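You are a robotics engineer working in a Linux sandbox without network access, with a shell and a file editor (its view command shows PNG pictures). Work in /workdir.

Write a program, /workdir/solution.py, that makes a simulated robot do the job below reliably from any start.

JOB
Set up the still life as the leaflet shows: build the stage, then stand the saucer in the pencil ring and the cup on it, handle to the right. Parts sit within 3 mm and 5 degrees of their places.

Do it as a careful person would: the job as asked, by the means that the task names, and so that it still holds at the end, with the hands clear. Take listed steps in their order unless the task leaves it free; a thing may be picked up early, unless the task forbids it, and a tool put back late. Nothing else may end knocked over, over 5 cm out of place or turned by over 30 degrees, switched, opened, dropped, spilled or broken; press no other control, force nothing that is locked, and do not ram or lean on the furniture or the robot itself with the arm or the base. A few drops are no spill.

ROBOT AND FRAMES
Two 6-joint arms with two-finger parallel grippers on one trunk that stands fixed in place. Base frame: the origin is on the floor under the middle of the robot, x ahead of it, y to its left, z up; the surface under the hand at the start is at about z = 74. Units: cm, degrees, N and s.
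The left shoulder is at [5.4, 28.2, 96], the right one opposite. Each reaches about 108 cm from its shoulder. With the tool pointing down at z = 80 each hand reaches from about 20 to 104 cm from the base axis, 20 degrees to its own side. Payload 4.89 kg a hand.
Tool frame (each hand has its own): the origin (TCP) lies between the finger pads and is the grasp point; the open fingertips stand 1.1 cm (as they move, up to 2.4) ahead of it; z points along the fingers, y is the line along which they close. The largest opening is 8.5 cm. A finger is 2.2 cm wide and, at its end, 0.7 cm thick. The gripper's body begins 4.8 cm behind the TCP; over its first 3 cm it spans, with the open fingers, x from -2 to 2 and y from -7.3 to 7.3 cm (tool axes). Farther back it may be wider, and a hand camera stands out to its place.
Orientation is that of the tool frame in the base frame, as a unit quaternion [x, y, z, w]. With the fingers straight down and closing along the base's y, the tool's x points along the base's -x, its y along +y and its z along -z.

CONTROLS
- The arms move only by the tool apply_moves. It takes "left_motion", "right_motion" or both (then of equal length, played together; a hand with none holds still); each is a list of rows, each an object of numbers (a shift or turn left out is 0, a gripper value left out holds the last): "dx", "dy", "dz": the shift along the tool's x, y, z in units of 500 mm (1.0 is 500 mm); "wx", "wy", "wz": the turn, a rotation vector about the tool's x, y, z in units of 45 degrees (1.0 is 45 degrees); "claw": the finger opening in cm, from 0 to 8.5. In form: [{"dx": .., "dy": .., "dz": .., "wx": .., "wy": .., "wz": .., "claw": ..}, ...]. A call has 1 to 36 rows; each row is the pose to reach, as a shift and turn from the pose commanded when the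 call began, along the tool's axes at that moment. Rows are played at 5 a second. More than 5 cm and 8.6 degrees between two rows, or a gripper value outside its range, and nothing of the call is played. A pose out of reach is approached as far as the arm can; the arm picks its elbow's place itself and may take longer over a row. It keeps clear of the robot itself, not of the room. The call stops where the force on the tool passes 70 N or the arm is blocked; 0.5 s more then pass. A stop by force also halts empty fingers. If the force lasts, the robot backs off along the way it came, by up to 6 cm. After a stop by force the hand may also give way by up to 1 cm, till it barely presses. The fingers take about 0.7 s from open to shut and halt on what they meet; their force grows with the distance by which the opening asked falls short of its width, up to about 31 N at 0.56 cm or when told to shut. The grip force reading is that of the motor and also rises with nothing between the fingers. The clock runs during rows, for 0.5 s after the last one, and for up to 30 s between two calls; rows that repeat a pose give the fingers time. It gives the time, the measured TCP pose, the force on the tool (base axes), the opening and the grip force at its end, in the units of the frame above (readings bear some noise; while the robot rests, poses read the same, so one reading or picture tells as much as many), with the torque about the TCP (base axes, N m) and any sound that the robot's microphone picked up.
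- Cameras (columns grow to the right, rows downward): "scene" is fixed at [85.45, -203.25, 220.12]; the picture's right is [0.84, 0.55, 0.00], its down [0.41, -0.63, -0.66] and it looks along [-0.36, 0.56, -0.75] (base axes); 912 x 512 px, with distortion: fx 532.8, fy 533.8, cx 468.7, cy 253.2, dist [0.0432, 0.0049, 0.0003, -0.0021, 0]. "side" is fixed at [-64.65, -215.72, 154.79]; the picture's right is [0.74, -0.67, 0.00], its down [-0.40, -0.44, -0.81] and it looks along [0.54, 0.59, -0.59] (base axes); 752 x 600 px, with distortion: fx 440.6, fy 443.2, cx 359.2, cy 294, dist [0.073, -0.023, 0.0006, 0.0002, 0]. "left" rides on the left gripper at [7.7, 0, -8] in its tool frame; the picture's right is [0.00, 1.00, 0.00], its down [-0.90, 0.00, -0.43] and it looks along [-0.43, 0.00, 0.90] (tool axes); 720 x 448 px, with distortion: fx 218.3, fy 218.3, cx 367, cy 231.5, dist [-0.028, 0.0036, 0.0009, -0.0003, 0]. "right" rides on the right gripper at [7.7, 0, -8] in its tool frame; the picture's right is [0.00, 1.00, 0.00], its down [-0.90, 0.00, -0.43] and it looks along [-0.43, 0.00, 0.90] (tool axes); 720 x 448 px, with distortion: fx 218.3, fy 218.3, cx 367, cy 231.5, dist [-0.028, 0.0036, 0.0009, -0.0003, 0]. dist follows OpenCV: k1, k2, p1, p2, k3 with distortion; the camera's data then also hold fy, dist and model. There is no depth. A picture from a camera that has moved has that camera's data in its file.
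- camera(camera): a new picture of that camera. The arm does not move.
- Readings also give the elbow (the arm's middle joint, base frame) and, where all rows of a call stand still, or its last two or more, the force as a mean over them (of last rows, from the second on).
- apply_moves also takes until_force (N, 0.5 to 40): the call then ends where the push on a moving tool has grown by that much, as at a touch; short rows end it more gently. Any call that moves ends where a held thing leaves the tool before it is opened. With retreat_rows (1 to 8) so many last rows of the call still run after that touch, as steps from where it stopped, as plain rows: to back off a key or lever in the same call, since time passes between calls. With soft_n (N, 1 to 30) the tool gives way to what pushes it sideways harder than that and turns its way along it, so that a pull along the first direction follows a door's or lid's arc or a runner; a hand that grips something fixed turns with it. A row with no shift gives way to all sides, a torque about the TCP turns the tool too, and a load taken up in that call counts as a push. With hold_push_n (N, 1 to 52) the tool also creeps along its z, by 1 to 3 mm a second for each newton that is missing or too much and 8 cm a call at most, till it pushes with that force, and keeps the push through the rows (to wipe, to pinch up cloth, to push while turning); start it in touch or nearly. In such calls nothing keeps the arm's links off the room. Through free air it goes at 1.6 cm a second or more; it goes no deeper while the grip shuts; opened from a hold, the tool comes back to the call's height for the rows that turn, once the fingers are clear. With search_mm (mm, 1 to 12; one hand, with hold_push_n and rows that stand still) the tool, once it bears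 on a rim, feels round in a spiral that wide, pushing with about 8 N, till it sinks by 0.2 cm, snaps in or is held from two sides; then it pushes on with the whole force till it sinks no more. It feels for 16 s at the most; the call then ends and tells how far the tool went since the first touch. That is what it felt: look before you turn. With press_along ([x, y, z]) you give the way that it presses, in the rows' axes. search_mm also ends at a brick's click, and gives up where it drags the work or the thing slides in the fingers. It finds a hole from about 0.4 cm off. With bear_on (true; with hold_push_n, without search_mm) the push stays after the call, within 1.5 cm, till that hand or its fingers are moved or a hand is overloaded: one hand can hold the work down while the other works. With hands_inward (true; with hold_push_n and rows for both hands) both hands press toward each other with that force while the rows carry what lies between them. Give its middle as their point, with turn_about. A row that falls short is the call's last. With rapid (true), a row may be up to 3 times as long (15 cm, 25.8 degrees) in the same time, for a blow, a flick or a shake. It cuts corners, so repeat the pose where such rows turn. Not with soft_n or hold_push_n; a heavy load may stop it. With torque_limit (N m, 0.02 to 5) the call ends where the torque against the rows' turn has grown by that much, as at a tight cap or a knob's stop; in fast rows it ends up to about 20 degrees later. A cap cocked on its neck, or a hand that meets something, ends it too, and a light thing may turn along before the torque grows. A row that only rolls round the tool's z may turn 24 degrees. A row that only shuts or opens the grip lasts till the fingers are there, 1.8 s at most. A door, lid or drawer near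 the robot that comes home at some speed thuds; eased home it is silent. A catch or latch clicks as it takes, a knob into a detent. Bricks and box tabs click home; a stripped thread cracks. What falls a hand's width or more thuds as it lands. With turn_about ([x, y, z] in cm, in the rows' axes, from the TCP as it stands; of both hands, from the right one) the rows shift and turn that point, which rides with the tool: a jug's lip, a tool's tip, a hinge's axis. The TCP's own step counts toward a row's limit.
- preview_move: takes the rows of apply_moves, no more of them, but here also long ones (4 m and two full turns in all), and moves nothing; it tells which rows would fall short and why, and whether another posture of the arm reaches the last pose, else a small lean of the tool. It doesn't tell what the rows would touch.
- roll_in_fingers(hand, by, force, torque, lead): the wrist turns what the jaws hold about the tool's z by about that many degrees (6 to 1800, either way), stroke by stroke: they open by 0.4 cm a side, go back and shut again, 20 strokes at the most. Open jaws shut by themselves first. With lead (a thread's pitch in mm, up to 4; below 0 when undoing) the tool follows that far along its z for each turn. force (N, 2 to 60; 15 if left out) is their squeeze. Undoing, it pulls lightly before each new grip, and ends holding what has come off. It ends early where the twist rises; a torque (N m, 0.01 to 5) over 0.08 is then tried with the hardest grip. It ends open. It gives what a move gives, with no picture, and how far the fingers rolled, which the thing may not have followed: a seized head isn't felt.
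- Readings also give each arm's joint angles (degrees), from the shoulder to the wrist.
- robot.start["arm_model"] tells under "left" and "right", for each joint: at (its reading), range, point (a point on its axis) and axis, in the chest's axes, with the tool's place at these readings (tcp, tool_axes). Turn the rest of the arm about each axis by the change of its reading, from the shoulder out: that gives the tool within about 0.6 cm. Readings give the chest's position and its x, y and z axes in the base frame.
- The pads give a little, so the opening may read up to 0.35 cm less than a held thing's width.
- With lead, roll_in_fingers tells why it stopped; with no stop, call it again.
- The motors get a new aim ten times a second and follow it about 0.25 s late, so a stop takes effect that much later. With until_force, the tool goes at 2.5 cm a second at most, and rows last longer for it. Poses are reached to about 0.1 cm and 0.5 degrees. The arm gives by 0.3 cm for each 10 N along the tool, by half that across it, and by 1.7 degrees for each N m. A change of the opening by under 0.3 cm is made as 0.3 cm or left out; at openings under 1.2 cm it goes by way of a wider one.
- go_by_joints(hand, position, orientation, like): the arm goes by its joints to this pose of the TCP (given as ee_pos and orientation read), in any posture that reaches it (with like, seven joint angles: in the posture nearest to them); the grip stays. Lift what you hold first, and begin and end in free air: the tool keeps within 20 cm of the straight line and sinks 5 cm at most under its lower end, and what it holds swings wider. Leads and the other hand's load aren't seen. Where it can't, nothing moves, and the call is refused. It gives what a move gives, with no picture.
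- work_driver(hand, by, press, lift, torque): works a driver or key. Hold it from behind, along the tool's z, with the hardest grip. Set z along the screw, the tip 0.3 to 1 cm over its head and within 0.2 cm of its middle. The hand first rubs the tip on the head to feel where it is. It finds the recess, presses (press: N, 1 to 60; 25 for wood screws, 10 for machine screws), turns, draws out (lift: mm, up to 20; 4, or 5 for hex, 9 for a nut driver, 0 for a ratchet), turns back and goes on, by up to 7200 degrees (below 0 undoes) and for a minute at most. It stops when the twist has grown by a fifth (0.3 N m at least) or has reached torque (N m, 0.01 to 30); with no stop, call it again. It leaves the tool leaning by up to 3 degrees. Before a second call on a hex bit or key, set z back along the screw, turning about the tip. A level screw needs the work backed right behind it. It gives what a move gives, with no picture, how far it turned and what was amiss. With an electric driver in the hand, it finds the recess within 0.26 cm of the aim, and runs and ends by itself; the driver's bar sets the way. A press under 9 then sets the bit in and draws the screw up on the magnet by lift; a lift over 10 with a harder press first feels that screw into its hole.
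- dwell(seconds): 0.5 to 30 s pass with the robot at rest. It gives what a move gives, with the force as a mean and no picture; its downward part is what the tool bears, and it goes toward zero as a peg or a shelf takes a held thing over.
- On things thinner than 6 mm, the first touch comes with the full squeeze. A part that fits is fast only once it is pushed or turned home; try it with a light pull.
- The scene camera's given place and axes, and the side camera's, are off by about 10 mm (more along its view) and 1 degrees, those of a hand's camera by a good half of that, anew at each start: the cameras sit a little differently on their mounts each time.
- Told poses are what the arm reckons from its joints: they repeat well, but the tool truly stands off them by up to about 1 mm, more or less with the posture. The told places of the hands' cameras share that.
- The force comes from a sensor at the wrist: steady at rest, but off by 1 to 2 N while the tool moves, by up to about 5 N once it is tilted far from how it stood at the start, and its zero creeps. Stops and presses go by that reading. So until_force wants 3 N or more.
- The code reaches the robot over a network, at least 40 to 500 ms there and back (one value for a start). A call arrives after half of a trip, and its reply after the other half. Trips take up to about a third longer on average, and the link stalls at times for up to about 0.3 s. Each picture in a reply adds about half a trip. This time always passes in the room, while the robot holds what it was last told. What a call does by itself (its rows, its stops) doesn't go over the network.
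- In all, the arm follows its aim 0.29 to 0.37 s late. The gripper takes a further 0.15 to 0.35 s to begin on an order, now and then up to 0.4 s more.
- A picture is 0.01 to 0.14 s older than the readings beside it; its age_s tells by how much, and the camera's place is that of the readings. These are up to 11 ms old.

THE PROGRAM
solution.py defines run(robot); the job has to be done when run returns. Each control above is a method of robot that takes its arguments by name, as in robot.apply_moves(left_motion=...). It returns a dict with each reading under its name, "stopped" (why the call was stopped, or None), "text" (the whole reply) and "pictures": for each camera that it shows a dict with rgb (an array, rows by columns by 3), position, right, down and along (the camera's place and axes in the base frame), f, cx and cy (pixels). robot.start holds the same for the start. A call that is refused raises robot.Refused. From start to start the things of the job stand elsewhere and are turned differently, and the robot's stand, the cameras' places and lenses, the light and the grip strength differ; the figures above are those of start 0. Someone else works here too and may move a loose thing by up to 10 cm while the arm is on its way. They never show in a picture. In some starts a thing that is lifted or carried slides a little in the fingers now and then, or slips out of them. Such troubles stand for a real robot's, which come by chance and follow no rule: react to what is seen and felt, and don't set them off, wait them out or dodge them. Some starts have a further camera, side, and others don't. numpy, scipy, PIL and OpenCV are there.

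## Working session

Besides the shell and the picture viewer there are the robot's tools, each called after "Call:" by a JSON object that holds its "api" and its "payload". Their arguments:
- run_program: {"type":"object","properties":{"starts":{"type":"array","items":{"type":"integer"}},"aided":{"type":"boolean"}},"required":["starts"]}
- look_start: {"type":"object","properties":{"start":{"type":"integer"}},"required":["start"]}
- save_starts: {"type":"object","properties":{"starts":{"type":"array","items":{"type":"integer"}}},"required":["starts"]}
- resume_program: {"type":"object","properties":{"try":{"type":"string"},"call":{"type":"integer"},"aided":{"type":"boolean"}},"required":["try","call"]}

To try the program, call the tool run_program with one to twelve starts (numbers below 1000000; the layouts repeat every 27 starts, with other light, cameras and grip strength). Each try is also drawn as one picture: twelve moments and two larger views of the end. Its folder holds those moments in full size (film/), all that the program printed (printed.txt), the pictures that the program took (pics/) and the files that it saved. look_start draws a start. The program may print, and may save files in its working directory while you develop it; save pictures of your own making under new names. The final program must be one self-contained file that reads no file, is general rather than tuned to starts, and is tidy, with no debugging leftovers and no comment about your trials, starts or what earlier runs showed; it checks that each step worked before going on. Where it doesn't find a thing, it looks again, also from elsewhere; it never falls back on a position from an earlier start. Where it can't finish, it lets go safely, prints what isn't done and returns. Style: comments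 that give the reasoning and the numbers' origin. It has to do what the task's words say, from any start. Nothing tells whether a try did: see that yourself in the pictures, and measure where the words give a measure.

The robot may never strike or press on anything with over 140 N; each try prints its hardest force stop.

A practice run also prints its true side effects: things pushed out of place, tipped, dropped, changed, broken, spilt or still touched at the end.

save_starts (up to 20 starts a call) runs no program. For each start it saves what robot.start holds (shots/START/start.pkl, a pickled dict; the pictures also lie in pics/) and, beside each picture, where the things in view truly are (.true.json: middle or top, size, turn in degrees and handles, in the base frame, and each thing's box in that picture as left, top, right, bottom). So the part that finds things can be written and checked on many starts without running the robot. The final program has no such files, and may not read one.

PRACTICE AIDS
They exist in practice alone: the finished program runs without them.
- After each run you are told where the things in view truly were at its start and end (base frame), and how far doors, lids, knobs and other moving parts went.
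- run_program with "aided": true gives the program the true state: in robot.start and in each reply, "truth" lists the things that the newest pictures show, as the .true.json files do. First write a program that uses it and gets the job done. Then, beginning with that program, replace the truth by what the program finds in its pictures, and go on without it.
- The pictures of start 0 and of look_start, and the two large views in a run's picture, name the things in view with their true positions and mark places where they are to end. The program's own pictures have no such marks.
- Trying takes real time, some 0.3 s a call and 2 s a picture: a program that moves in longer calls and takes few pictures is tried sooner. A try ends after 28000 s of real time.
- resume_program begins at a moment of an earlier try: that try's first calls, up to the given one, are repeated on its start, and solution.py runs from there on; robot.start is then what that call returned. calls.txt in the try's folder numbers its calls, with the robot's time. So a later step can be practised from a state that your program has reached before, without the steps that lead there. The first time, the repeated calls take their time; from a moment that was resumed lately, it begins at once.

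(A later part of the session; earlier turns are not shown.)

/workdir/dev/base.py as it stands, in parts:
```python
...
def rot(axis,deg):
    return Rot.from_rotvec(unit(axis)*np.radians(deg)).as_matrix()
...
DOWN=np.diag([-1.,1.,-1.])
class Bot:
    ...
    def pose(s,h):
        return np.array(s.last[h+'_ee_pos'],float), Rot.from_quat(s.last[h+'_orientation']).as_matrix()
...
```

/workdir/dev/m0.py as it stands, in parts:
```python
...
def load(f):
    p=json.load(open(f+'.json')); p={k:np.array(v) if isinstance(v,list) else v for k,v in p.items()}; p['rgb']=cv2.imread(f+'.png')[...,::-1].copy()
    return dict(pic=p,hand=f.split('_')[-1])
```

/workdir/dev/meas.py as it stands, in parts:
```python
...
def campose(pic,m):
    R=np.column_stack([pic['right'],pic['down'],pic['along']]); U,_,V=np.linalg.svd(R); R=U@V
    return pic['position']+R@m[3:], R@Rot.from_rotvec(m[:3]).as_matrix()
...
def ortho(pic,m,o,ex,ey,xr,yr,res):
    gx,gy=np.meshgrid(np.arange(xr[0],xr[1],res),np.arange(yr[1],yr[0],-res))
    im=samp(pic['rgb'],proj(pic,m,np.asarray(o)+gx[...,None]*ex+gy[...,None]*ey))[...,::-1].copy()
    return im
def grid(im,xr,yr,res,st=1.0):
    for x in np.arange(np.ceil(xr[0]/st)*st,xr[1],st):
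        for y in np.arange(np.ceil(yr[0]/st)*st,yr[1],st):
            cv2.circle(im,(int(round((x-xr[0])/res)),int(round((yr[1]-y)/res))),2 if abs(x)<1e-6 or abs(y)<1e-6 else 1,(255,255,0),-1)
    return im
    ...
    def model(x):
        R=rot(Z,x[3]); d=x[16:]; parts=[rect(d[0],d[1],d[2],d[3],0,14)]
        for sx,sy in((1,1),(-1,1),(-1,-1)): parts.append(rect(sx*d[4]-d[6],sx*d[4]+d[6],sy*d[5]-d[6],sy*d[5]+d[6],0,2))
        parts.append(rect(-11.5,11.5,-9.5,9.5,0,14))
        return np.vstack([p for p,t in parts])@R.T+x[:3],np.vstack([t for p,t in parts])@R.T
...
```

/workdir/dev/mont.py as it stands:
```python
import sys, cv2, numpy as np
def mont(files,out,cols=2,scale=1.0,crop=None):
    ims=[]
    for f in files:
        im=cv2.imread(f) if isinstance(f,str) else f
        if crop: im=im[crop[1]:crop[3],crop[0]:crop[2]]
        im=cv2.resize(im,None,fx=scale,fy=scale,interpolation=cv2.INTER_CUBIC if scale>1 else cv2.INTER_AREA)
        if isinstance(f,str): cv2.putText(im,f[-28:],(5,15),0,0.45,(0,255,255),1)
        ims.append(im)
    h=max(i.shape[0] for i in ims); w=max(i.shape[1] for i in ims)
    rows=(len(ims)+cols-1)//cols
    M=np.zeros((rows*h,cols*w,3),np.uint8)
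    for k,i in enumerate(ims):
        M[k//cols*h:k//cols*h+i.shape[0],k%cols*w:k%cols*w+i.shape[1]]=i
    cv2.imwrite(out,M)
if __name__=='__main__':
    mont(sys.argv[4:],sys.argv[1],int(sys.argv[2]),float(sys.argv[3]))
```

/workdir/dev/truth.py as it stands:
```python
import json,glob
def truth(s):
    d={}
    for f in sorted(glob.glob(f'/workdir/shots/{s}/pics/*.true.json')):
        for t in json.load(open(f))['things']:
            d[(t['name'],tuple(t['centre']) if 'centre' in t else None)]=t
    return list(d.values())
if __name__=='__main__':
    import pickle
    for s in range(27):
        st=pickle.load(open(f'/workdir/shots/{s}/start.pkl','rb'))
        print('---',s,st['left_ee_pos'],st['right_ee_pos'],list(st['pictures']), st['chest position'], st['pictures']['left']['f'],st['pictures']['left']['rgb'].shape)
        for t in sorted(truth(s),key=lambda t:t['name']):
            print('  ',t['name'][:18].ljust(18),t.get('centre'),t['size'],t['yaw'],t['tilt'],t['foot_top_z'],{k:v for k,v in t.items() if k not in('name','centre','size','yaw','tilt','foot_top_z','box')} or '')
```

```bash
cd /workdir; head -38 runs/007_start0/printed.txt | sed 's/\[0. 0. 0.\] 1 {}//' | cut -c1-110
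```

```text
left -> [ 75  10 105] got [ 74.97   9.93 104.98] derr 0.11 F [0.0, 0.4, 0.5] gap 8.53 None 2.2 [14.8, 37.1, 0.
dwell err [-0.01  0.05  0.03] [-0.11 -0.   -0.  ] [-0.4, 0.3, 0.4]
dwell err [-0.01  0.05  0.02] [-0.11 -0.   -0.  ] [-0.2, 0.2, 0.5]
[0. 0. 0.]  err [-0.01  0.05  0.03] [-0.11 -0.   -0.  ] [-0.3, 0.1, 0.4]
[0. 0. 0.]  err [-0.01  0.05  0.02] [-0.11 -0.   -0.  ] [-0.3, 0.1, 0.2]
[0. 0. 0.]  err [-0.01  0.05  0.03] [-0.11 -0.   -0.  ] [-0.2, 0.2, 0.2]
[0.   0.   0.01]  err [-0.01  0.05  0.03] [-0.11 -0.   -0.  ] [-0.3, 0.2, 0.4]
[0.   0.   0.01]  err [-0.01  0.05  0.04] [-0.11 -0.   -0.  ] [-0.1, 0.0, 0.6]
[0.   0.   0.01]  err [-0.01  0.05  0.06] [-0.11 -0.   -0.  ] [-0.2, 0.3, 0.6]
[0.   0.   0.01]  err [-0.01  0.05  0.06] [-0.11 -0.   -0.  ] [-0.6, 0.3, 0.3]
[0.   0.   0.01]  err [0.05 0.13 0.01] [-0.11 -0.   -0.  ] [-0.4, 0.3, 0.2]
dwell err [0.03 0.11 0.03] [-0.11 -0.   -0.  ] [-0.2, 0.6, -0.1]
[0.   0.   0.03]  err [0.03 0.11 0.06] [-0.11 -0.   -0.  ] [-0.2, 0.7, 0.1]
[0.   0.   0.03]  err [0.03 0.11 0.09] [-0.11 -0.   -0.  ] [-0.1, 0.4, 0.2]
[0.   0.   0.03]  err [0.03 0.07 0.01] [-0.11 -0.   -0.  ] [-0.3, -0.2, 0.4]
[0.   0.   0.03]  err [0.03 0.07 0.05] [-0.11 -0.   -0.  ] [-0.1, -0.1, 0.6]
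[0.   0.   0.03]  err [0.03 0.07 0.08] [-0.11 -0.   -0.  ] [-0.4, -0.5, 0.5]
dwell err [0.03 0.07 0.08] [-0.11 -0.   -0.  ] [-0.2, -0.3, 0.4]
[0.  0.  0.1]  err [0.01 0.07 0.03] [-0.11 -0.   -0.  ] [1.0, 0.0, 0.6]
[0.  0.  0.1]  err [0.02 0.09 0.03] [-0.11 -0.   -0.  ] [1.0, 0.1, 0.4]
[0.  0.  0.1]  err [0.01 0.08 0.02] [-0.11 -0.   -0.  ] [0.5, 0.2, 0.4]
[0.  0.  0.1]  err [-0.01  0.07  0.02] [-0.11 -0.   -0.  ] [0.2, 0.3, 0.2]
[0.  0.  0.1]  err [0.01 0.07 0.02] [-0.11 -0.   -0.  ] [-0.2, 0.0, 0.4]
dwell err [0.01 0.07 0.02] [-0.11 -0.   -0.  ] [-0.1, 0.1, 0.4]
[0.  0.  0.3]  err [0.03 0.07 0.02] [-0.11 -0.   -0.  ] [-0.2, -0.5, 0.8]
[0.  0.  0.3]  err [ 0.04  0.07 -0.01] [-0.11 -0.   -0.  ] [0.0, -0.6, 1.6]
[0.  0.  0.3]  err [0.03 0.09 0.04] [-0.11 -0.   -0.  ] [0.3, 0.7, 0.9]
[0.  0.  0.3]  err [0.02 0.05 0.01] [0. 0. 0.] [0.5, -0.2, 1.1]
[0.  0.  0.3]  err [ 0.02  0.05 -0.  ] [-0.11 -0.   -0.  ] [0.6, -0.1, 0.0]
dwell err [0.02 0.05 0.01] [-0.11 -0.   -0.  ] [0.8, 0.1, 0.4]
[0. 0. 1.]  err [ 0.01  0.03 -0.  ] [0. 0. 0.] [0.2, 0.5, 0.2]
[0. 0. 1.]  err [0.01 0.06 0.06] [0. 0. 0.] [0.5, 0.2, 0.0]
[0. 0. 1.]  err [0.03 0.04 0.05] [0. 0. 0.] [0.5, 0.7, 0.9]
[0. 0. 1.]  err [0.02 0.04 0.02] [0. 0. 0.] [0.3, -0.5, 0.3]
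[0. 0. 1.]  err [-0.    0.05  0.06] [0. 0. 0.] [0.6, 0.3, 0.1]
dwell err [0.01 0.04 0.07] [-0.11 -0.   -0.  ] [0.1, 0.4, 0.1]
[0.   0.04 0.  ]  err [0.03 0.09 0.09] [-0.11 -0.   -0.  ] [0.6, -0.2, 0.1]
[0.   0.04 0.  ]  err [0.05 0.06 0.06] [-0.11 -0.   -0.  ] [0.3, 0.0, 0.3]
```

```bash
cd /workdir; cat dev/base.py > solution.py; cat >> solution.py <<'E'
def run(robot):
    b=Bot(robot); log=[]
    p,R=b.pose('left'); R=DOWN.copy()
    def go(P,Q,tag,pic=False,n=None,**kw):
        nonlocal p,R
        P=np.array(P,float); d=R.T@(P-p); w=np.degrees(Rot.from_matrix(R.T@Q).as_rotvec())
        n=n or int(max(1,np.ceil(np.linalg.norm(d)/4),np.ceil(np.linalg.norm(w)/8)))
        rows=[dict(zip(('dx','dy','dz','wx','wy','wz'),map(float,list(d*k/n/50)+list(w*k/n/45)))) for k in range(1,n+1)]
        b.last=robot.apply_moves(left_motion=rows+rows[-1:],**kw); p,R=P,Q
        e=dict(tag=tag,P=P,Q=Q,pos=b.last['left_ee_pos'],q=b.last['left_orientation'],j=b.last['left_joint angles'])
        if pic:
            c=robot.camera(camera='left')['pictures']['left']; e['cam']={k:v for k,v in c.items() if k!='rgb'}
        log.append(e)
    go([75,10,105],DOWN,'a',True)
    for i in range(1,12): go([75,10,105],rot(Z,.15*i)@DOWN,'yaw',True)
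    Q=rot(Z,37)@rot(X,-30)@DOWN
    go([75,10,105],Q,'b',True)
    for ax,nm in((Z,'z'),(X,'x')):
        for i in range(1,14): go([75,10,105],rot(ax,.15*i)@Q,'r'+nm,True)
    go([75,10,105],Q,'b',True)
    for ax,nm in((X,'x'),(Y,'y'),(Z,'z')):
        for i in range(1,16): go(np.array([75,10,105])+ax*.02*i,Q,'t'+nm)
    for i in range(1,21): go(np.array([75,10,105])+Y*.02*i+Z*(i%2),Q,'zig')
    pickle.dump(log,open('log.pkl','wb'))
    print(robot.preview_move(left_motion=[dict(dx=.01234,wx=.0123),dict(dx=-.91234)])['text'])
E
```

```text
(no output)
```

Call:
{"api": "run_program", "payload": {"starts": [0], "aided": true}}

```text
start 0: the program ran to its end; ended at 144 s after 146 calls; force stops 0; side effects: none; picture: runs/008_start0/film.png
truly, at the start (base frame, cm): stage floor middle [85.9, 4.2, 76.2], turned 100.0 degrees; grooved post middle [87.1, 43.8, 84.9], turned -86.0 degrees; grooved post middle [87.5, 36.8, 84.9], turned -86.0 degrees; grooved post middle [88.0, 29.8, 84.9], turned -86.0 degrees; orange back panel middle [94.4, -25.9, 82.6], turned -86.0 degrees; black side panel middle [73.4, 23.5, 82.6], turned 4.0 degrees; long cap rail middle [101.1, -30.1, 75.2], turned 80.0 degrees; short cap rail middle [71.2, 33.9, 75.9], turned -52.0 degrees; small saucer middle [66.8, -18.3, 76.2], turned -82.0 degrees; small coffee cup middle [84.9, -36.4, 77.8], turned -67.0 degrees; still life work board middle [79.7, 4.2, 75.7], turned -86.0 degrees
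truly, at the end (base frame, cm): stage floor middle [85.9, 4.2, 76.2], turned 100.0 degrees; grooved post middle [87.1, 43.8, 84.9], turned -86.0 degrees; grooved post middle [87.5, 36.8, 84.9], turned -86.0 degrees; grooved post middle [88.0, 29.8, 84.9], turned -86.0 degrees; orange back panel middle [94.4, -25.9, 82.6], turned -86.0 degrees; black side panel middle [73.4, 23.5, 82.6], turned 4.0 degrees; long cap rail middle [101.1, -30.1, 75.2], turned 80.0 degrees; short cap rail middle [71.2, 33.9, 75.9], turned -52.0 degrees; small saucer middle [66.8, -18.3, 76.2], turned -82.0 degrees; small coffee cup middle [84.9, -36.4, 77.8], turned -67.0 degrees; still life work board middle [79.7, 4.2, 75.7], turned -86.0 degrees
left hand would fall short: row 2 (row 2: joint 3 at its end (1 is at the shoulder); short by 12.9 cm and 0.0 degrees; no clear posture reaches the last pose from here)
```

```bash
cd /workdir; python3 - <<'E'
import sys; sys.path.insert(0,'/workdir/dev')
from meas import *
np.set_printoptions(precision=2,suppress=True,linewidth=220)
log=pickle.load(open('runs/008_start0/log.pkl','rb'))
M=None
from collections import defaultdict
D=defaultdict(list)
for e in log:
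    if 'cam' in e:
        Rc=campose(e['cam'],np.zeros(6))[1]
        if M is None: M=DOWN.T@Rc
        T=Rc@M.T
        if e['tag'] in 'ab': Q0=e['Q']
        D[e['tag']].append(np.degrees(Rot.from_matrix(T@Q0.T).as_rotvec()))
    else: D[e['tag']].append(np.array(e['pos'])-[75,10,105])
for k,v in D.items(): print(k); print(np.array(v).T)
E
```

```text
a
[[0.]
 [0.]
 [0.]]
yaw
[[-0.01 -0.01 -0.01 -0.01 -0.01 -0.03 -0.03 -0.03 -0.03 -0.03 -0.03]
 [-0.01  0.01  0.02  0.02  0.02 -0.01 -0.01 -0.01  0.02  0.02  0.02]
 [ 0.01  0.5   0.5   0.5   0.5   1.    1.    1.    1.5   1.5   1.5 ]]
b
[[-0.2  -0.05]
 [-0.12  0.13]
 [ 0.02 -0.1 ]]
rz
[[-0.17 -0.17 -0.17 -0.18 -0.18 -0.17 -0.17 -0.17 -0.16 -0.17 -0.17 -0.17 -0.19]
 [-0.11 -0.11 -0.11 -0.11 -0.11 -0.11 -0.11 -0.11 -0.11 -0.11 -0.11 -0.12 -0.11]
 [-0.01 -0.01  0.48  0.48  0.48  0.96  0.96  0.96  1.5   1.49  1.49  1.49  1.99]]
rx
[[ 0.25  0.25  0.25  0.25  0.71  0.71  0.71  1.14  1.13  1.4   1.41  1.83  1.83]
 [ 0.16  0.16  0.16  0.16  0.05  0.05  0.05  0.32  0.31 -0.11 -0.1   0.18  0.17]
 [-0.1  -0.1  -0.1  -0.1  -0.1  -0.1  -0.1  -0.11 -0.11 -0.08 -0.08 -0.08 -0.08]]
tx
[[-0.01 -0.01  0.04  0.04  0.14  0.14  0.14  0.14  0.22  0.22  0.22  0.22  0.29  0.3   0.39]
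 [ 0.05  0.05 -0.02 -0.01  0.05  0.05  0.05  0.05  0.03  0.03  0.03  0.03  0.09  0.1   0.01]
 [ 0.11  0.11  0.01  0.02  0.02  0.02  0.02  0.02  0.03  0.04  0.04  0.04  0.04  0.04  0.05]]
ty
[[ 0.09  0.09  0.09  0.09  0.04  0.04  0.04  0.04  0.04  0.04  0.07  0.07  0.07  0.07  0.07]
 [ 0.06  0.06  0.06  0.06  0.15  0.15  0.15  0.15  0.15  0.15  0.26  0.25  0.25  0.25  0.25]
 [-0.01 -0.01 -0.01 -0.01 -0.03 -0.04 -0.04 -0.04 -0.04 -0.04  0.06  0.04  0.04  0.04  0.05]]
tz
[[0.09 0.09 0.07 0.07 0.07 0.07 0.07 0.08 0.08 0.08 0.08 0.08 0.07 0.07 0.07]
 [0.01 0.01 0.05 0.05 0.05 0.05 0.05 0.01 0.01 0.01 0.01 0.01 0.03 0.03 0.03]
 [0.04 0.05 0.15 0.14 0.15 0.15 0.15 0.26 0.26 0.26 0.26 0.26 0.36 0.35 0.35]]
zig
[[ 0.08  0.09  0.08  0.05  0.02  0.01  0.    0.08  0.07  0.06  0.05  0.    0.   -0.01  0.01  0.06  0.04  0.05  0.05  0.03]
 [ 0.02  0.02  0.02  0.03  0.09  0.09  0.08  0.15  0.11  0.11  0.13  0.22  0.21  0.21  0.21  0.21  0.23  0.22  0.24  0.22]
 [ 1.07  0.09  1.06  0.07  1.05  0.05  1.06  0.08  1.07  0.06  1.04  0.11  1.02  0.09  1.06  0.03  1.03  0.06  1.07  0.04]]
```

```bash
cd /workdir; python3 - <<'E'
import sys; sys.path.insert(0,'/workdir/dev')
from meas import *
from truth import truth
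from mont import mont
ims=[]
for s in (0,1,2,3,4,6,8,10,11,13,16,19,21,22,25,26):
    T=truth(s); st=pickle.load(open(f'/workdir/shots/{s}/start.pkl','rb'))
    P=sorted([t for t in T if 'post' in t['name']],key=lambda t:t['centre'][1]); R=rot(Z,P[0]['yaw'])
    B=np.array(P[0]['centre'])-R@[-25,10,0]; B[2]=74
    im=grid(ortho(st['pictures']['left'],np.zeros(6),B,-Y,X,(-75,15),(-35,45),.25),(-75,15),(-35,45),.25,10)
    cv2.putText(im,f'{s} {B[0]:.0f},{B[1]:.0f} {P[0]["yaw"]}',(5,15),0,.5,(0,0,255),2); ims.append(im)
mont(ims,'/tmp/m.png',4)
E
```

```text
(no output)
```

View /tmp/m.png

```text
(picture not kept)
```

```bash
cd /workdir; mkdir -p src; cat > src/a_shapes.py <<'E'
"""Set up the still life: build the stage, then stand the saucer and the cup on it.

The leaflet's steps are: 1 floor, 2 three posts, 3 orange back panel, 4 black side panel,
5 long cap rail, 6 short cap rail, 7 saucer in the ring, 8 cup with its handle to the right.

Every thing has a small model. It is found by its colour in the hand cameras' pictures and
then measured by fitting the model's edges; the cameras' mounts are calibrated on the stage
floor first. The floor is too wide for the jaws, so its first post serves as a handle to turn
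it to face the robot, which makes the stage's right the robot's right. A carried part is
measured again over its place by both cameras, set in by feel and looked at afterwards.

Units are cm, degrees and N. A pose is a 4 x 4 matrix in the base frame.
"""
import itertools

import cv2
import numpy as np
from scipy.spatial.transform import Rotation

# ------------------------------------------------------------------------------- geometry

X, Y, Z = np.eye(3)
ORIGIN = np.zeros(3)


def length(v):
    return np.linalg.norm(v, axis=-1)


def unit(v):
    v = np.asarray(v, float)
    return v / np.maximum(length(v), 1e-9)[..., None]


def frame(axes=None, at=ORIGIN):
    pose = np.eye(4)
    if axes is not None:
        pose[:3, :3] = axes
    pose[:3, 3] = at
    return pose


def shift(by):
    return frame(at=by)


def turn(rotvec, about=ORIGIN):
    """The motion that turns by a rotation vector, in degrees, about a point."""
    axes = Rotation.from_rotvec(np.array(rotvec, float), degrees=True).as_matrix()
    return frame(axes, about - axes @ about)


def inverse(pose):
    return frame(pose[:3, :3].T, -pose[:3, 3] @ pose[:3, :3])


def apply(pose, points):
    return np.asarray(points, float) @ pose[:3, :3].T + pose[:3, 3]


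def place(pose):
    return pose[..., :3, 3]


def turn_between(a, b):
    """The rotation vector, in degrees and base axes, that turns pose a like pose b."""
    return Rotation.from_matrix(b[:3, :3] @ a[:3, :3].T).as_rotvec(degrees=True)


def swing(a, b):
    """The shortest rotation vector, in degrees, that takes direction a to direction b."""
    normal = np.cross(a, b)
    return unit(normal) * np.degrees(np.arctan2(length(normal), np.dot(a, b)))


def yaw_of(pose):
    return np.degrees(np.arctan2(pose[1, 0], pose[0, 0]))


def tilt_of(pose):
    return length(swing(pose[:3, 2], Z))


def level(at, yaw):
    return shift(at) @ turn(Z * yaw)


def wrap(angle, period=360.0):
    return (angle + period / 2) % period - period / 2


def ring(count):
    """Level unit vectors all round."""
    angle = (np.arange(count) + 0.5) * 2 * np.pi / count
    return np.stack([np.cos(angle), np.sin(angle), 0 * angle], 1)


class Solids:
    """A set of boxes, each a pose and three half sizes, for clearances and lines of sight."""

    def __init__(self, boxes):
        # A box far under the room's floor keeps the arrays from being empty.
        boxes = list(boxes) or [(shift(-500 * Z), np.ones(3))]
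        self.axes = np.hstack([pose[:3, :3] for pose, _ in boxes]).astype(np.float32)
        self.offset = np.array([place(pose) @ pose[:3, :3] for pose, _ in boxes], np.float32)
        self.half = np.array([half for _, half in boxes], np.float32)

    def local(self, points):
        points = np.asarray(points, np.float32)
        return (points @ self.axes).reshape(len(points), len(self.half), 3) - self.offset

    def distance(self, points):
        """From each point to the nearest box; below zero inside one."""
        flat = np.reshape(points, (-1, 3))
        out = np.empty(len(flat))
        for i in range(0, len(flat), 4000):
            x, y, z = np.moveaxis(np.abs(self.local(flat[i:i + 4000])) - self.half, -1, 0)
            outside = np.sqrt(sum(np.maximum(d, 0) ** 2 for d in (x, y, z)))
            out[i:i + 4000] = (outside + np.minimum(np.maximum(np.maximum(x, y), z), 0)).min(1)
        return out.reshape(np.shape(points)[:-1])

    def hide(self, eye, points):
        """Which of the points have a box between them and the eye."""
        start = self.local(points)
        way = self.local([eye]) - start
        way[np.abs(way) < 1e-6] = 1e-6
        a, b = (-self.half - start) / way, (self.half - start) / way
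        enter, leave = np.minimum(a, b).max(2), np.maximum(a, b).min(2)
        return ((enter < leave) & (leave > 0) & (enter < 1)).any(1)


# ----------------------------------------------------------------------- the things' models
# All sizes are the parts' own, measured in calibrated close views.

SPAN_X, SPAN_Y = 9.8, 7.8           # from the floor's middle to its sockets
POST_HEIGHT, TENON, PEG = 15.0, 1.6, 1.8
PANEL_HEIGHT, RAIL_HEIGHT = 14.8, 1.4
FLOOR_HEIGHT, BOARD_HEIGHT = 2.0, 1.2
PENCIL_RING = np.array([0.5, -1.25, 0.02])
SAUCER_WELL = 0.4                   # height of the saucer's well over its foot
BENCH_Z = 74.0                      # as the job states it; the calibration refines it


class Shape:
    """Boxes that fill a thing, and points on the edges that a camera sees of it.

    An edge point has a direction, the normals of the two faces that meet there and, for a
    mark on a face, the side that is darker. A point on a tube has a radius instead: its two
    outlines depend on the eye, as do those of a wall that is turned about z.
    """

    def __init__(self, colour):
        self.colour = colour
        self.boxes = []
        self.edges = np.zeros((0, 5, 3))
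        self.tubes = np.zeros((0, 8))
        self.wall = np.zeros((0, 2))
        self.hull = np.zeros((0, 3))

    def line(self, a, b, face, other=None, dark=ORIGIN, step=0.6):
        a, b = np.array(a, float), np.array(b, float)
        count = max(2, int(round(length(b - a) / step)))
        rest = [unit(b - a), face, face if other is None else other, dark]
        rows = [[a + (b - a) * (k + 1) / (count + 1)] + rest for k in range(count)]
        self.edges = np.concatenate([self.edges, rows])

    def block(self, low, high, edges=True, step=0.6):
        low, high = np.array(low, float), np.array(high, float)
        middle, half = (low + high) / 2, (high - low) / 2
        self.boxes.append((shift(middle), half))
        for along, u, v in ((X, Y, Z), (Y, Z, X), (Z, X, Y)):
            for su, sv in itertools.product((-1, 1), repeat=2):
                centre, reach = middle + (su * u + sv * v) * half, along * half
                count = 2 + int(length(reach) / 0.8)
                self.hull = np.vstack([self.hull, np.linspace(centre - reach, centre + reach, count)])
                if edges:
                    self.line(centre - reach, centre + reach, su * u, sv * v,
                              step=min(step, max(0.3, length(reach) / 4)))

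    def oblong(self, x0, x1, y0, y1, dark_inside, step):
        """A rectangular mark on the face z = 0."""
        corners = np.array([[x0, y0, 0], [x1, y0, 0], [x1, y1, 0], [x0, y1, 0]])
        for a, b in zip(corners, np.roll(corners, -1, 0)):
            inward = np.cross(Z, unit(b - a))
            self.line(a, b, Z, dark=inward if dark_inside else -inward, step=step)

    def hole(self, centre, radius, face):
        rows = [[centre + radius * out, np.cross(Z, out), face, face, -out] for out in ring(10)]
        self.edges = np.concatenate([self.edges, rows])

    def tube(self, points, radius, inner_outline=True):
        points = np.array(points, float)
        rows = np.c_[points, unit(np.gradient(points, axis=0, edge_order=2)),
                     np.tile([radius, inner_outline], (len(points), 1))]
        self.tubes = np.vstack([self.tubes, rows])

    def drum(self, radius, z0, z1):
        """An upright cylinder, filled by four boxes that make an octagon."""
        half = np.array([0.95 * radius, 0.39 * radius, (z1 - z0) / 2])
        self.boxes += [(level(Z * (z0 + z1) / 2, yaw), half) for yaw in (0, 45, 90, 135)]
        self.hull = np.vstack([self.hull] + [radius * ring(20) + z * Z for z in (z0, z1)])

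    def drop_seams(self):
        """Forget the edges at which two of the boxes join flush."""
        point, _, face, other, _ = np.moveaxis(self.edges, 1, 0)
        solids, across = Solids(self.boxes), 0.05 * (face - other)
        covered = np.minimum(solids.distance(point + across), solids.distance(point - across))
        self.edges = self.edges[covered > -0.01]

    def outline(self, eye):
        """The edges that face an eye: point, direction, side, kind (all in the thing's frame).

        The side points out of the thing at an OUTLINE and to the darker side at a MARK.
        """
        point, along, face, other, dark = np.moveaxis(self.edges, 1, 0)
        sight = unit(eye - point)
        a, b = (face * sight).sum(1), (other * sight).sum(1)
        is_mark = dark.any(1)
        kind = np.where(is_mark, MARK, np.where((a > 0) & (b > 0), CREASE, OUTLINE))
        side = np.where(is_mark[:, None], dark, face + other)
        seen = np.where(is_mark, a > 0.2, (a > 0) | (b > 0))
        parts = [(point[seen], along[seen], side[seen], kind[seen])]
        centre, along, radius = self.tubes[:, :3], self.tubes[:, 3:6], self.tubes[:, 6:7]
        across = np.cross(along, unit(eye - centre))
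        for sign in (-1, 1):
            side = sign * unit(across)
            outward = (side * centre)[:, :2].sum(1) > 0
            seen = (length(across) > 0.3) & (outward | (self.tubes[:, 7] > 0))
            parts.append(((centre + radius * side)[seen], along[seen], side[seen],
                          np.full(seen.sum(), OUTLINE)))
        if len(self.wall):
            parts += self.wall_outline(eye)
        return [np.concatenate(column) for column in zip(*parts)]

    def wall_outline(self, eye):
        """Where the line of sight grazes the turned wall, on either side."""
        r, z = self.wall.T
        slope = np.gradient(r, z)
        cosine = (r + slope * (eye[2] - z)) / max(length(eye[:2]), 1e-6)
        seen = np.abs(cosine) < 0.95
        r, z, slope = r[seen, None], z[seen, None], slope[seen, None]
        parts = []
        for sign in (-1, 1):
            angle = np.arctan2(eye[1], eye[0]) + sign * np.arccos(cosine[seen])
            out = np.stack([np.cos(angle), np.sin(angle), 0 * angle], 1)
            point, normal = r * out + z * Z, unit(out - slope * Z)
            parts.append((point, unit(np.cross(normal, eye - point)), normal,
                          np.full(len(point), OUTLINE)))
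        return parts


MARK, OUTLINE, CREASE = range(3)
# Back left (where both walls meet), back right, front left; x is the stage's right, y its back.
SOCKETS = np.array([[-SPAN_X, SPAN_Y, 0], [SPAN_X, SPAN_Y, 0], [-SPAN_X, -SPAN_Y, 0]])


def board_shape():
    """The work board, from the middle of its top, with the posts' rack and the two stands."""
    shape = Shape("grey")
    shape.block([-43, -16, -BOARD_HEIGHT], [43, 16, 0], step=1.5)
    shape.edges = shape.edges[shape.edges[:, 0, 2] == 0]
    shape.block([-41.5, 7.9, 0], [-22.5, 12.1, 2.1], edges=False)
    shape.block([27.5, 11.3, 0], [34.5, 14.7, 2.2], edges=False)
    shape.block([-21.7, -8.5, 0], [-18.3, -1.5, 2.2], edges=False)
    return shape


def floor_shape():
    """The stage floor, from the middle of its top, with its sheet of paper and its sockets."""
    shape = Shape("brown")
    shape.block([-11.5, -9.5, -FLOOR_HEIGHT], [11.5, 9.5, 0], step=0.9)
    shape.edges = shape.edges[shape.edges[:, 0, 2] > -FLOOR_HEIGHT]
    shape.oblong(-8.04, 9.04, -8.79, 6.29, False, 0.7)
    for x, y, _ in SOCKETS:
        shape.oblong(x - 0.72, x + 0.72, y - 0.72, y + 0.72, True, 0.5)
    return shape


def post_shape():
    """A post, from its lower shoulder, with a groove 0.5 wide in each face."""
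    shape = Shape("pine")
    shape.block([-1.2, -1.2, 0], [1.2, 1.2, POST_HEIGHT], step=0.7)
    shape.block([-0.68, -0.68, -TENON], [0.68, 0.68, 0])
    shape.drop_seams()
    for face, sign in itertools.product((X, Y, -X, -Y), (-1, 1)):
        across = sign * np.cross(Z, face)
        lip = 1.2 * face + 0.25 * across
        shape.line(lip, lip + POST_HEIGHT * Z, face, dark=-across, step=0.9)
    shape.block([-0.26, -0.26, POST_HEIGHT], [0.26, 0.26, POST_HEIGHT + PEG], edges=False)
    shape.tube(np.outer(POST_HEIGHT + np.linspace(0.5, 1.5, 5), Z), 0.375)
    return shape


def panel_shape(width, colour):
    """A panel, from the middle of its lower edge."""
    shape = Shape(colour)
    shape.block([-width / 2, -0.2, 0], [width / 2, 0.2, PANEL_HEIGHT])
    return shape


def rail_shape(span, lap_below):
    """A cap rail, from the middle of its underside; its half lap is at the -x end."""
    shape = Shape("brown")
    z0, z1 = (0, RAIL_HEIGHT / 2) if lap_below else (RAIL_HEIGHT / 2, RAIL_HEIGHT)
    shape.block([1.2 - span, -1.2, 0], [span + 1.2, 1.2, RAIL_HEIGHT])
    shape.block([-1.2 - span, -1.2, z0], [1.2 - span, 1.2, z1])
    shape.drop_seams()
    for x, low, high in ((span, 0, RAIL_HEIGHT), (-span, z0, z1)):
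        shape.hole(x * X + high * Z, 0.45, Z)
        shape.hole(x * X + low * Z, 0.45, -Z)
    return shape


def saucer_shape():
    """The saucer, from the middle of its foot."""
    shape = Shape("white")
    shape.drum(3.0, 0, 1.0)
    shape.drum(5.8, 1.0, 1.8)
    shape.tube(5.83 * ring(72) + 1.92 * Z, 0.13, inner_outline=False)
    return shape


CUP_WALL = np.array([[1.55, 0], [1.58, 0.6], [2.1, 1.05], [2.6, 1.7], [2.9, 2.7], [3.03, 4.0],
                     [3.06, 5.2]])
CUP_HANDLE = np.array([[3.4, 0, 4.45], [3.8, 0, 4.55], [4.2, 0, 4.55], [4.6, 0, 4.42],
                       [4.92, 0, 4.15], [5.1, 0, 3.78], [5.12, 0, 3.38], [4.95, 0, 3.0],
                       [4.65, 0, 2.7], [4.27, 0, 2.48], [3.87, 0, 2.32], [3.45, 0, 2.17]])


def cup_shape():
    """The cup, from the middle of its foot; the handle points along x."""
    shape = Shape("stone")
    shape.drum(1.55, 0, 1.4)
    shape.drum(2.75, 1.4, 4.9)
    shape.block([3.0, -0.15, 2.2], [5.2, 0.15, 4.6], edges=False)
    heights = np.arange(1.1, 4.8, 0.3)
    shape.wall = np.c_[np.interp(heights, CUP_WALL[:, 1], CUP_WALL[:, 0]), heights]
    shape.tube(2.92 * ring(48) + 5.06 * Z, 0.15)
    shape.tube(CUP_HANDLE, 0.29)
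    return shape


class Thing:
    """A thing of the job. Its pose is None for as long as it has not been found."""

    def __init__(self, name, shape):
        self.name, self.shape, self.pose = name, shape, None

    @property
    def at(self):
        return place(self.pose)

    @property
    def middle(self):
        hull = self.shape.hull
        return apply(self.pose, (hull.min(0) + hull.max(0)) / 2)

    def boxes(self):
        if self.pose is None:
            return []
        return [(self.pose @ local, half) for local, half in self.shape.boxes]


def solids_of(things):
    return Solids(box for thing in things for box in thing.boxes())


class Trouble(Exception):
    """A step did not work out; it may be tried again from a new look."""


class Slipped(Trouble):
    """The carried thing has left the fingers."""


E
cat > src/b_arms.py <<'E'
# ----------------------------------------------------------------------------------- arms
# Link lengths and joint ranges are those of robot.start["arm_model"].

UPPER_ARM, FOREARM, WRIST_OFFSET, WRIST_LINK, HAND_LENGTH = 42.5, 39.2, 13.4, 10.0, 24.2
MOST_STRETCH = UPPER_ARM + FOREARM - 0.9    # leaves the elbow bent by 17 degrees
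DOWN = frame(np.diag([-1.0, 1.0, -1.0]))
OPEN = 8.5


def fingertip(gap):
    """How far the fingertips stand ahead of the TCP: 1.1 when open, 2.4 when nearly shut."""
    return np.sqrt(5.7 ** 2 - (gap / 2 - 0.5) ** 2) - 3.25


def hand_spheres(gap):
    """Spheres (x, y, z, radius) in the tool frame that cover the gripper and its camera."""
    y, tip = gap / 2, fingertip(gap)
    finger = [(x, y + 0.37, tip - back, 0.37) for x in (-0.8, 0, 0.8) for back in (0.3, 1.0)]
    finger += [(x, y + 0.6, tip - back, 0.6) for x in (-0.6, 0.6) for back in (1.7, 2.5, 3.3)]
    finger += [(x, y + 1.2, tip - 4.4, 1.0) for x in (-1.0, 1.0)]
    for part in np.linspace(0, 1, 4):
        outer = (1 - part) * np.array([y + 2.2, tip - 5.1]) + part * np.array([5.8, -7.8])
        finger += [(x, *outer, 1.0) for x in (-0.5, 0.5)]
    finger += [(1.0, y / 2 + 1.3, -5.2, 1.2), (-1.0, y / 2 + 1.3, -5.2, 1.2), (0, 4.6, -8.6, 1.7)]
    finger = np.array(finger)
    body = [(0, 0, -6.9, 2.1), (0, 0, -9.8, 4.0), (0, 0, -13, 4.2), (0, 0, -17, 4.4),
            (0, 0, -21, 4.6), (0, 0, -25.5, 4.8), (5, 0, -11.5, 1.8), (8.3, 0, -9.3, 2.8)]
    return np.vstack([finger, finger * [1, -1, 1, 1], body])


def tool_pose(at, yaw=0.0, lean=(0.0, 0.0)):
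    """The tool pointing down, turned by yaw, its tip then swung toward base x and y by lean."""
    return shift(at) @ turn([lean[1], -lean[0], 0]) @ turn(Z * yaw) @ DOWN


class Arm:
    """One arm: its kinematics, its latest readings and what it holds."""

    def __init__(self, name, start):
        self.name = name
        self.side = 1 if name == "left" else -1
        self.base = np.add(start["chest position"], start["arm_model"][name]["point"][0])
        self.load = None        # the thing in the fingers
        self.hold = None        # its pose in the tool frame
        self.read(start)
        self.camera = inverse(self.pose) @ told_pose(start["pictures"][name])
        self.mount = np.eye(4)  # from the camera's told pose to its true one
        self.grey = None        # the work board's colour as this camera shows it

    def read(self, reply):
        axes = Rotation.from_quat(reply[self.name + "_orientation"]).as_matrix()
        self.pose = frame(axes, reply[self.name + "_ee_pos"])
        self.gap = float(np.clip(reply[self.name + "_finger_gap"], 0, OPEN))
        self.force = np.array(reply[self.name + "_wrist_force"])
        self.torque = np.array(reply[self.name + "_ft_torque"])
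        if self.load:
            self.load.pose = self.pose @ self.hold

    def posture(self, poses):
        """The joints for tool poses, with the elbow up and the wrist as it starts."""
        x, z = poses[:, :3, 0], poses[:, :3, 2]
        hand = place(poses) - HAND_LENGTH * z - self.base
        sideways = np.arcsin(np.minimum(1, WRIST_OFFSET / length(hand[:, :2])))
        heading = np.arctan2(hand[:, 1], hand[:, 0]) + self.side * sideways
        ahead = np.stack([np.cos(heading), np.sin(heading), 0 * heading], 1)
        left = np.cross(Z, ahead)
        link = unit(np.cross(z, left))
        wrist = hand - WRIST_LINK * link
        out, up = (wrist * ahead).sum(1), wrist[:, 2]
        stretch = np.hypot(out, up)
        bend = np.arccos(np.clip((stretch ** 2 - UPPER_ARM ** 2 - FOREARM ** 2)
                                 / (2 * UPPER_ARM * FOREARM), -1, 1))
        lift = np.arctan2(out, up) - np.arctan2(FOREARM * np.sin(bend),
                                                UPPER_ARM + FOREARM * np.cos(bend))
        elbow = UPPER_ARM * (np.sin(lift)[:, None] * ahead + np.cos(lift)[:, None] * Z)
        return dict(
            stretch=stretch, outward=self.side * left,
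            hand=hand + self.base, wrist=wrist + self.base, elbow=elbow + self.base,
            pitch=np.degrees(lift + bend + np.arctan2(link[:, 2], (link * ahead).sum(1))),
            slant=np.degrees(np.arcsin(np.clip((z * left).sum(1), -1, 1))),
            roll=self.side * np.degrees(np.arctan2((np.cross(link, x) * z).sum(1),
                                                   -(link * x).sum(1))))

    def reaches(self, poses, slack=0.0):
        """Which poses lie well inside the joints' ranges and away from the wrist's lock."""
        q = self.posture(np.reshape(poses, (-1, 4, 4)))
        return ((q["stretch"] < MOST_STRETCH + 0.5 * slack) & (q["stretch"] > 22)
                & (np.abs(q["roll"]) < 166 + 6 * slack) & (np.abs(q["slant"]) < 62 + 6 * slack)
                & (q["pitch"] > -50) & (q["pitch"] < 255))

    def spheres(self, poses, gap):
        """Centres (pose, sphere, xyz) and radii that cover the whole arm; the camera is last."""
        poses = np.reshape(poses, (-1, 4, 4))
        q = self.posture(poses)
        knuckle = q["wrist"] + WRIST_OFFSET * q["outward"]
        inward = -13.8 * q["outward"]   # the upper arm runs inside the forearm
        links = [(q["hand"], q["wrist"], (0.4, 0.75, 1.1), 4.7),
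                 (q["wrist"], knuckle, (0.35, 0.7, 1.03), 4.7),
                 (knuckle, q["elbow"], np.linspace(0.14, 1, 7), 4.8),
                 (q["elbow"], q["elbow"] + inward, (0.1, 0.55), 6.5),
                 (q["elbow"] + inward, self.base + inward, (0, 0.2, 0.4), 6.5)]
        centres = [a + part * (b - a) for a, b, parts, _ in links for part in parts]
        radii = [radius for _, _, parts, radius in links for _ in parts]
        hand = hand_spheres(gap)
        return (np.concatenate([np.stack(centres, 1), carried(poses, hand[:, :3])], 1),
                np.r_[radii, hand[:, 3]])

    def line(self, a, b, step=3.0):
        """Poses from a to b, rolling the way round that the last joint allows."""
        sway = swing(a[:3, 2], b[:3, 2])
        twist = turn_between(turn(sway) @ a, b) @ b[:3, 2]
        for roll in (twist, twist - np.copysign(360, twist)):
            count = int(max(1, np.ceil(length(place(b) - place(a)) / step),
                            np.ceil(np.hypot(length(sway), roll) / min(7.5, 3 * step))))
            part = np.linspace(0, 1, count + 1)[:, None]
            poses = np.tile(np.eye(4), (count + 1, 1, 1))
            poses[:, :3, :3] = (Rotation.from_rotvec(part * sway, degrees=True).as_matrix() @ a[:3, :3]
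                                @ Rotation.from_rotvec(part * roll * Z, degrees=True).as_matrix())
            poses[:, :3, 3] = place(a) + part * (place(b) - place(a))
            if np.abs(np.diff(self.posture(poses)["roll"])).max() < 180:
                break
        return poses[1:]


def carried(poses, points):
    """Points of the tool frame at each of the tool's poses."""
    return points @ poses[:, :3, :3].transpose(0, 2, 1) + place(poses)[:, None]


def told_pose(picture):
    axes = np.column_stack([picture["right"], picture["down"], picture["along"]])
    return frame(Rotation.from_matrix(axes).as_matrix(), picture["position"])


E
cat src/a_shapes.py src/b_arms.py > solution.py; cat >> solution.py <<'E'
import pickle
def run(robot):
    arms=[Arm(n,robot.start) for n in('left','right')]; log=[]
    def go(arm,T):
        for k in range(40):
            if arm.reaches(T)[0]: break
            T=shift(unit((arm.base-place(T))*[1,1,0]))@T
        P=arm.line(arm.pose,T,4)
        for i in range(0,len(P),20):
            rows=[]
            for p in P[i:i+20]:
                d=inverse(arm.pose)@p
                rows.append(dict(zip(('dx','dy','dz','wx','wy','wz'),map(float,np.r_[place(d)/50,turn_between(np.eye(4),d)/45]))))
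            r=robot.apply_moves(**{arm.name+'_motion':rows+rows[-1:]})
            for a in arms:a.read(r)
            if r['stopped'] or length(place(arm.pose)-place(p))>.4: print('short',arm.name,place(p),place(arm.pose),r['stopped'])
    def snap(arm,tag):
        r=robot.camera(camera=arm.name); p=dict(r['pictures'][arm.name]); p['png']=cv2.imencode('.png',p.pop('rgb'))[1]
        log.append(dict(tag=tag,hand=arm.name,pic=p,arms={a.name:(a.pose,a.gap) for a in arms},truth=r['truth']))
    T=robot.start['truth']; F=np.array([t for t in T if t['name']=='stage floor'][0]['centre'])+Z
    o=[t for t in T if 'orange' in t['name']][0]; B=np.array(o['centre'])-turn(Z*o['yaw'])[:3,:3]@[31,12.8,7.4]
    for a in arms: go(a,tool_pose([74,24*a.side,112]))
    for a in arms: snap(a,'first')
    go(arms[1],tool_pose([55,-36,110]))
    for a in arms:
        s=a.side
        for dx,dy,dz,yaw,f,l in [(-6,16,25,-20,0,25),(-4,10,24,-85,15,10),(2,6,24,-165,25,0),(-7,-4,24,70,10,0),(-10,4,25,0,0,0),(-5,0,13,0,15,0)]:
            go(a,tool_pose(F+[dx,dy*s,dz],yaw*s,(f,-l*s))); snap(a,'cal')
        go(a,shift(14*Z-5*X)@a.pose)
        go(a,tool_pose(B+[10,32*s,27],-150*s,(22,0))); snap(a,'side')
        go(a,tool_pose(B+[-6,38*s,27],0)); snap(a,'side')
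        go(a,tool_pose([55,36*s,110]))
    st={k:v for k,v in robot.start.items() if k!='pictures'}; st['pictures']={n:{k:v for k,v in p.items() if k!='rgb'} for n,p in robot.start['pictures'].items()}
    pickle.dump(dict(start=st,log=log),open('log.pkl','wb'))
E
df -h /workdir | tail -1
```

```text
/dev/vda        252G  1.7G   80G   3% /
```

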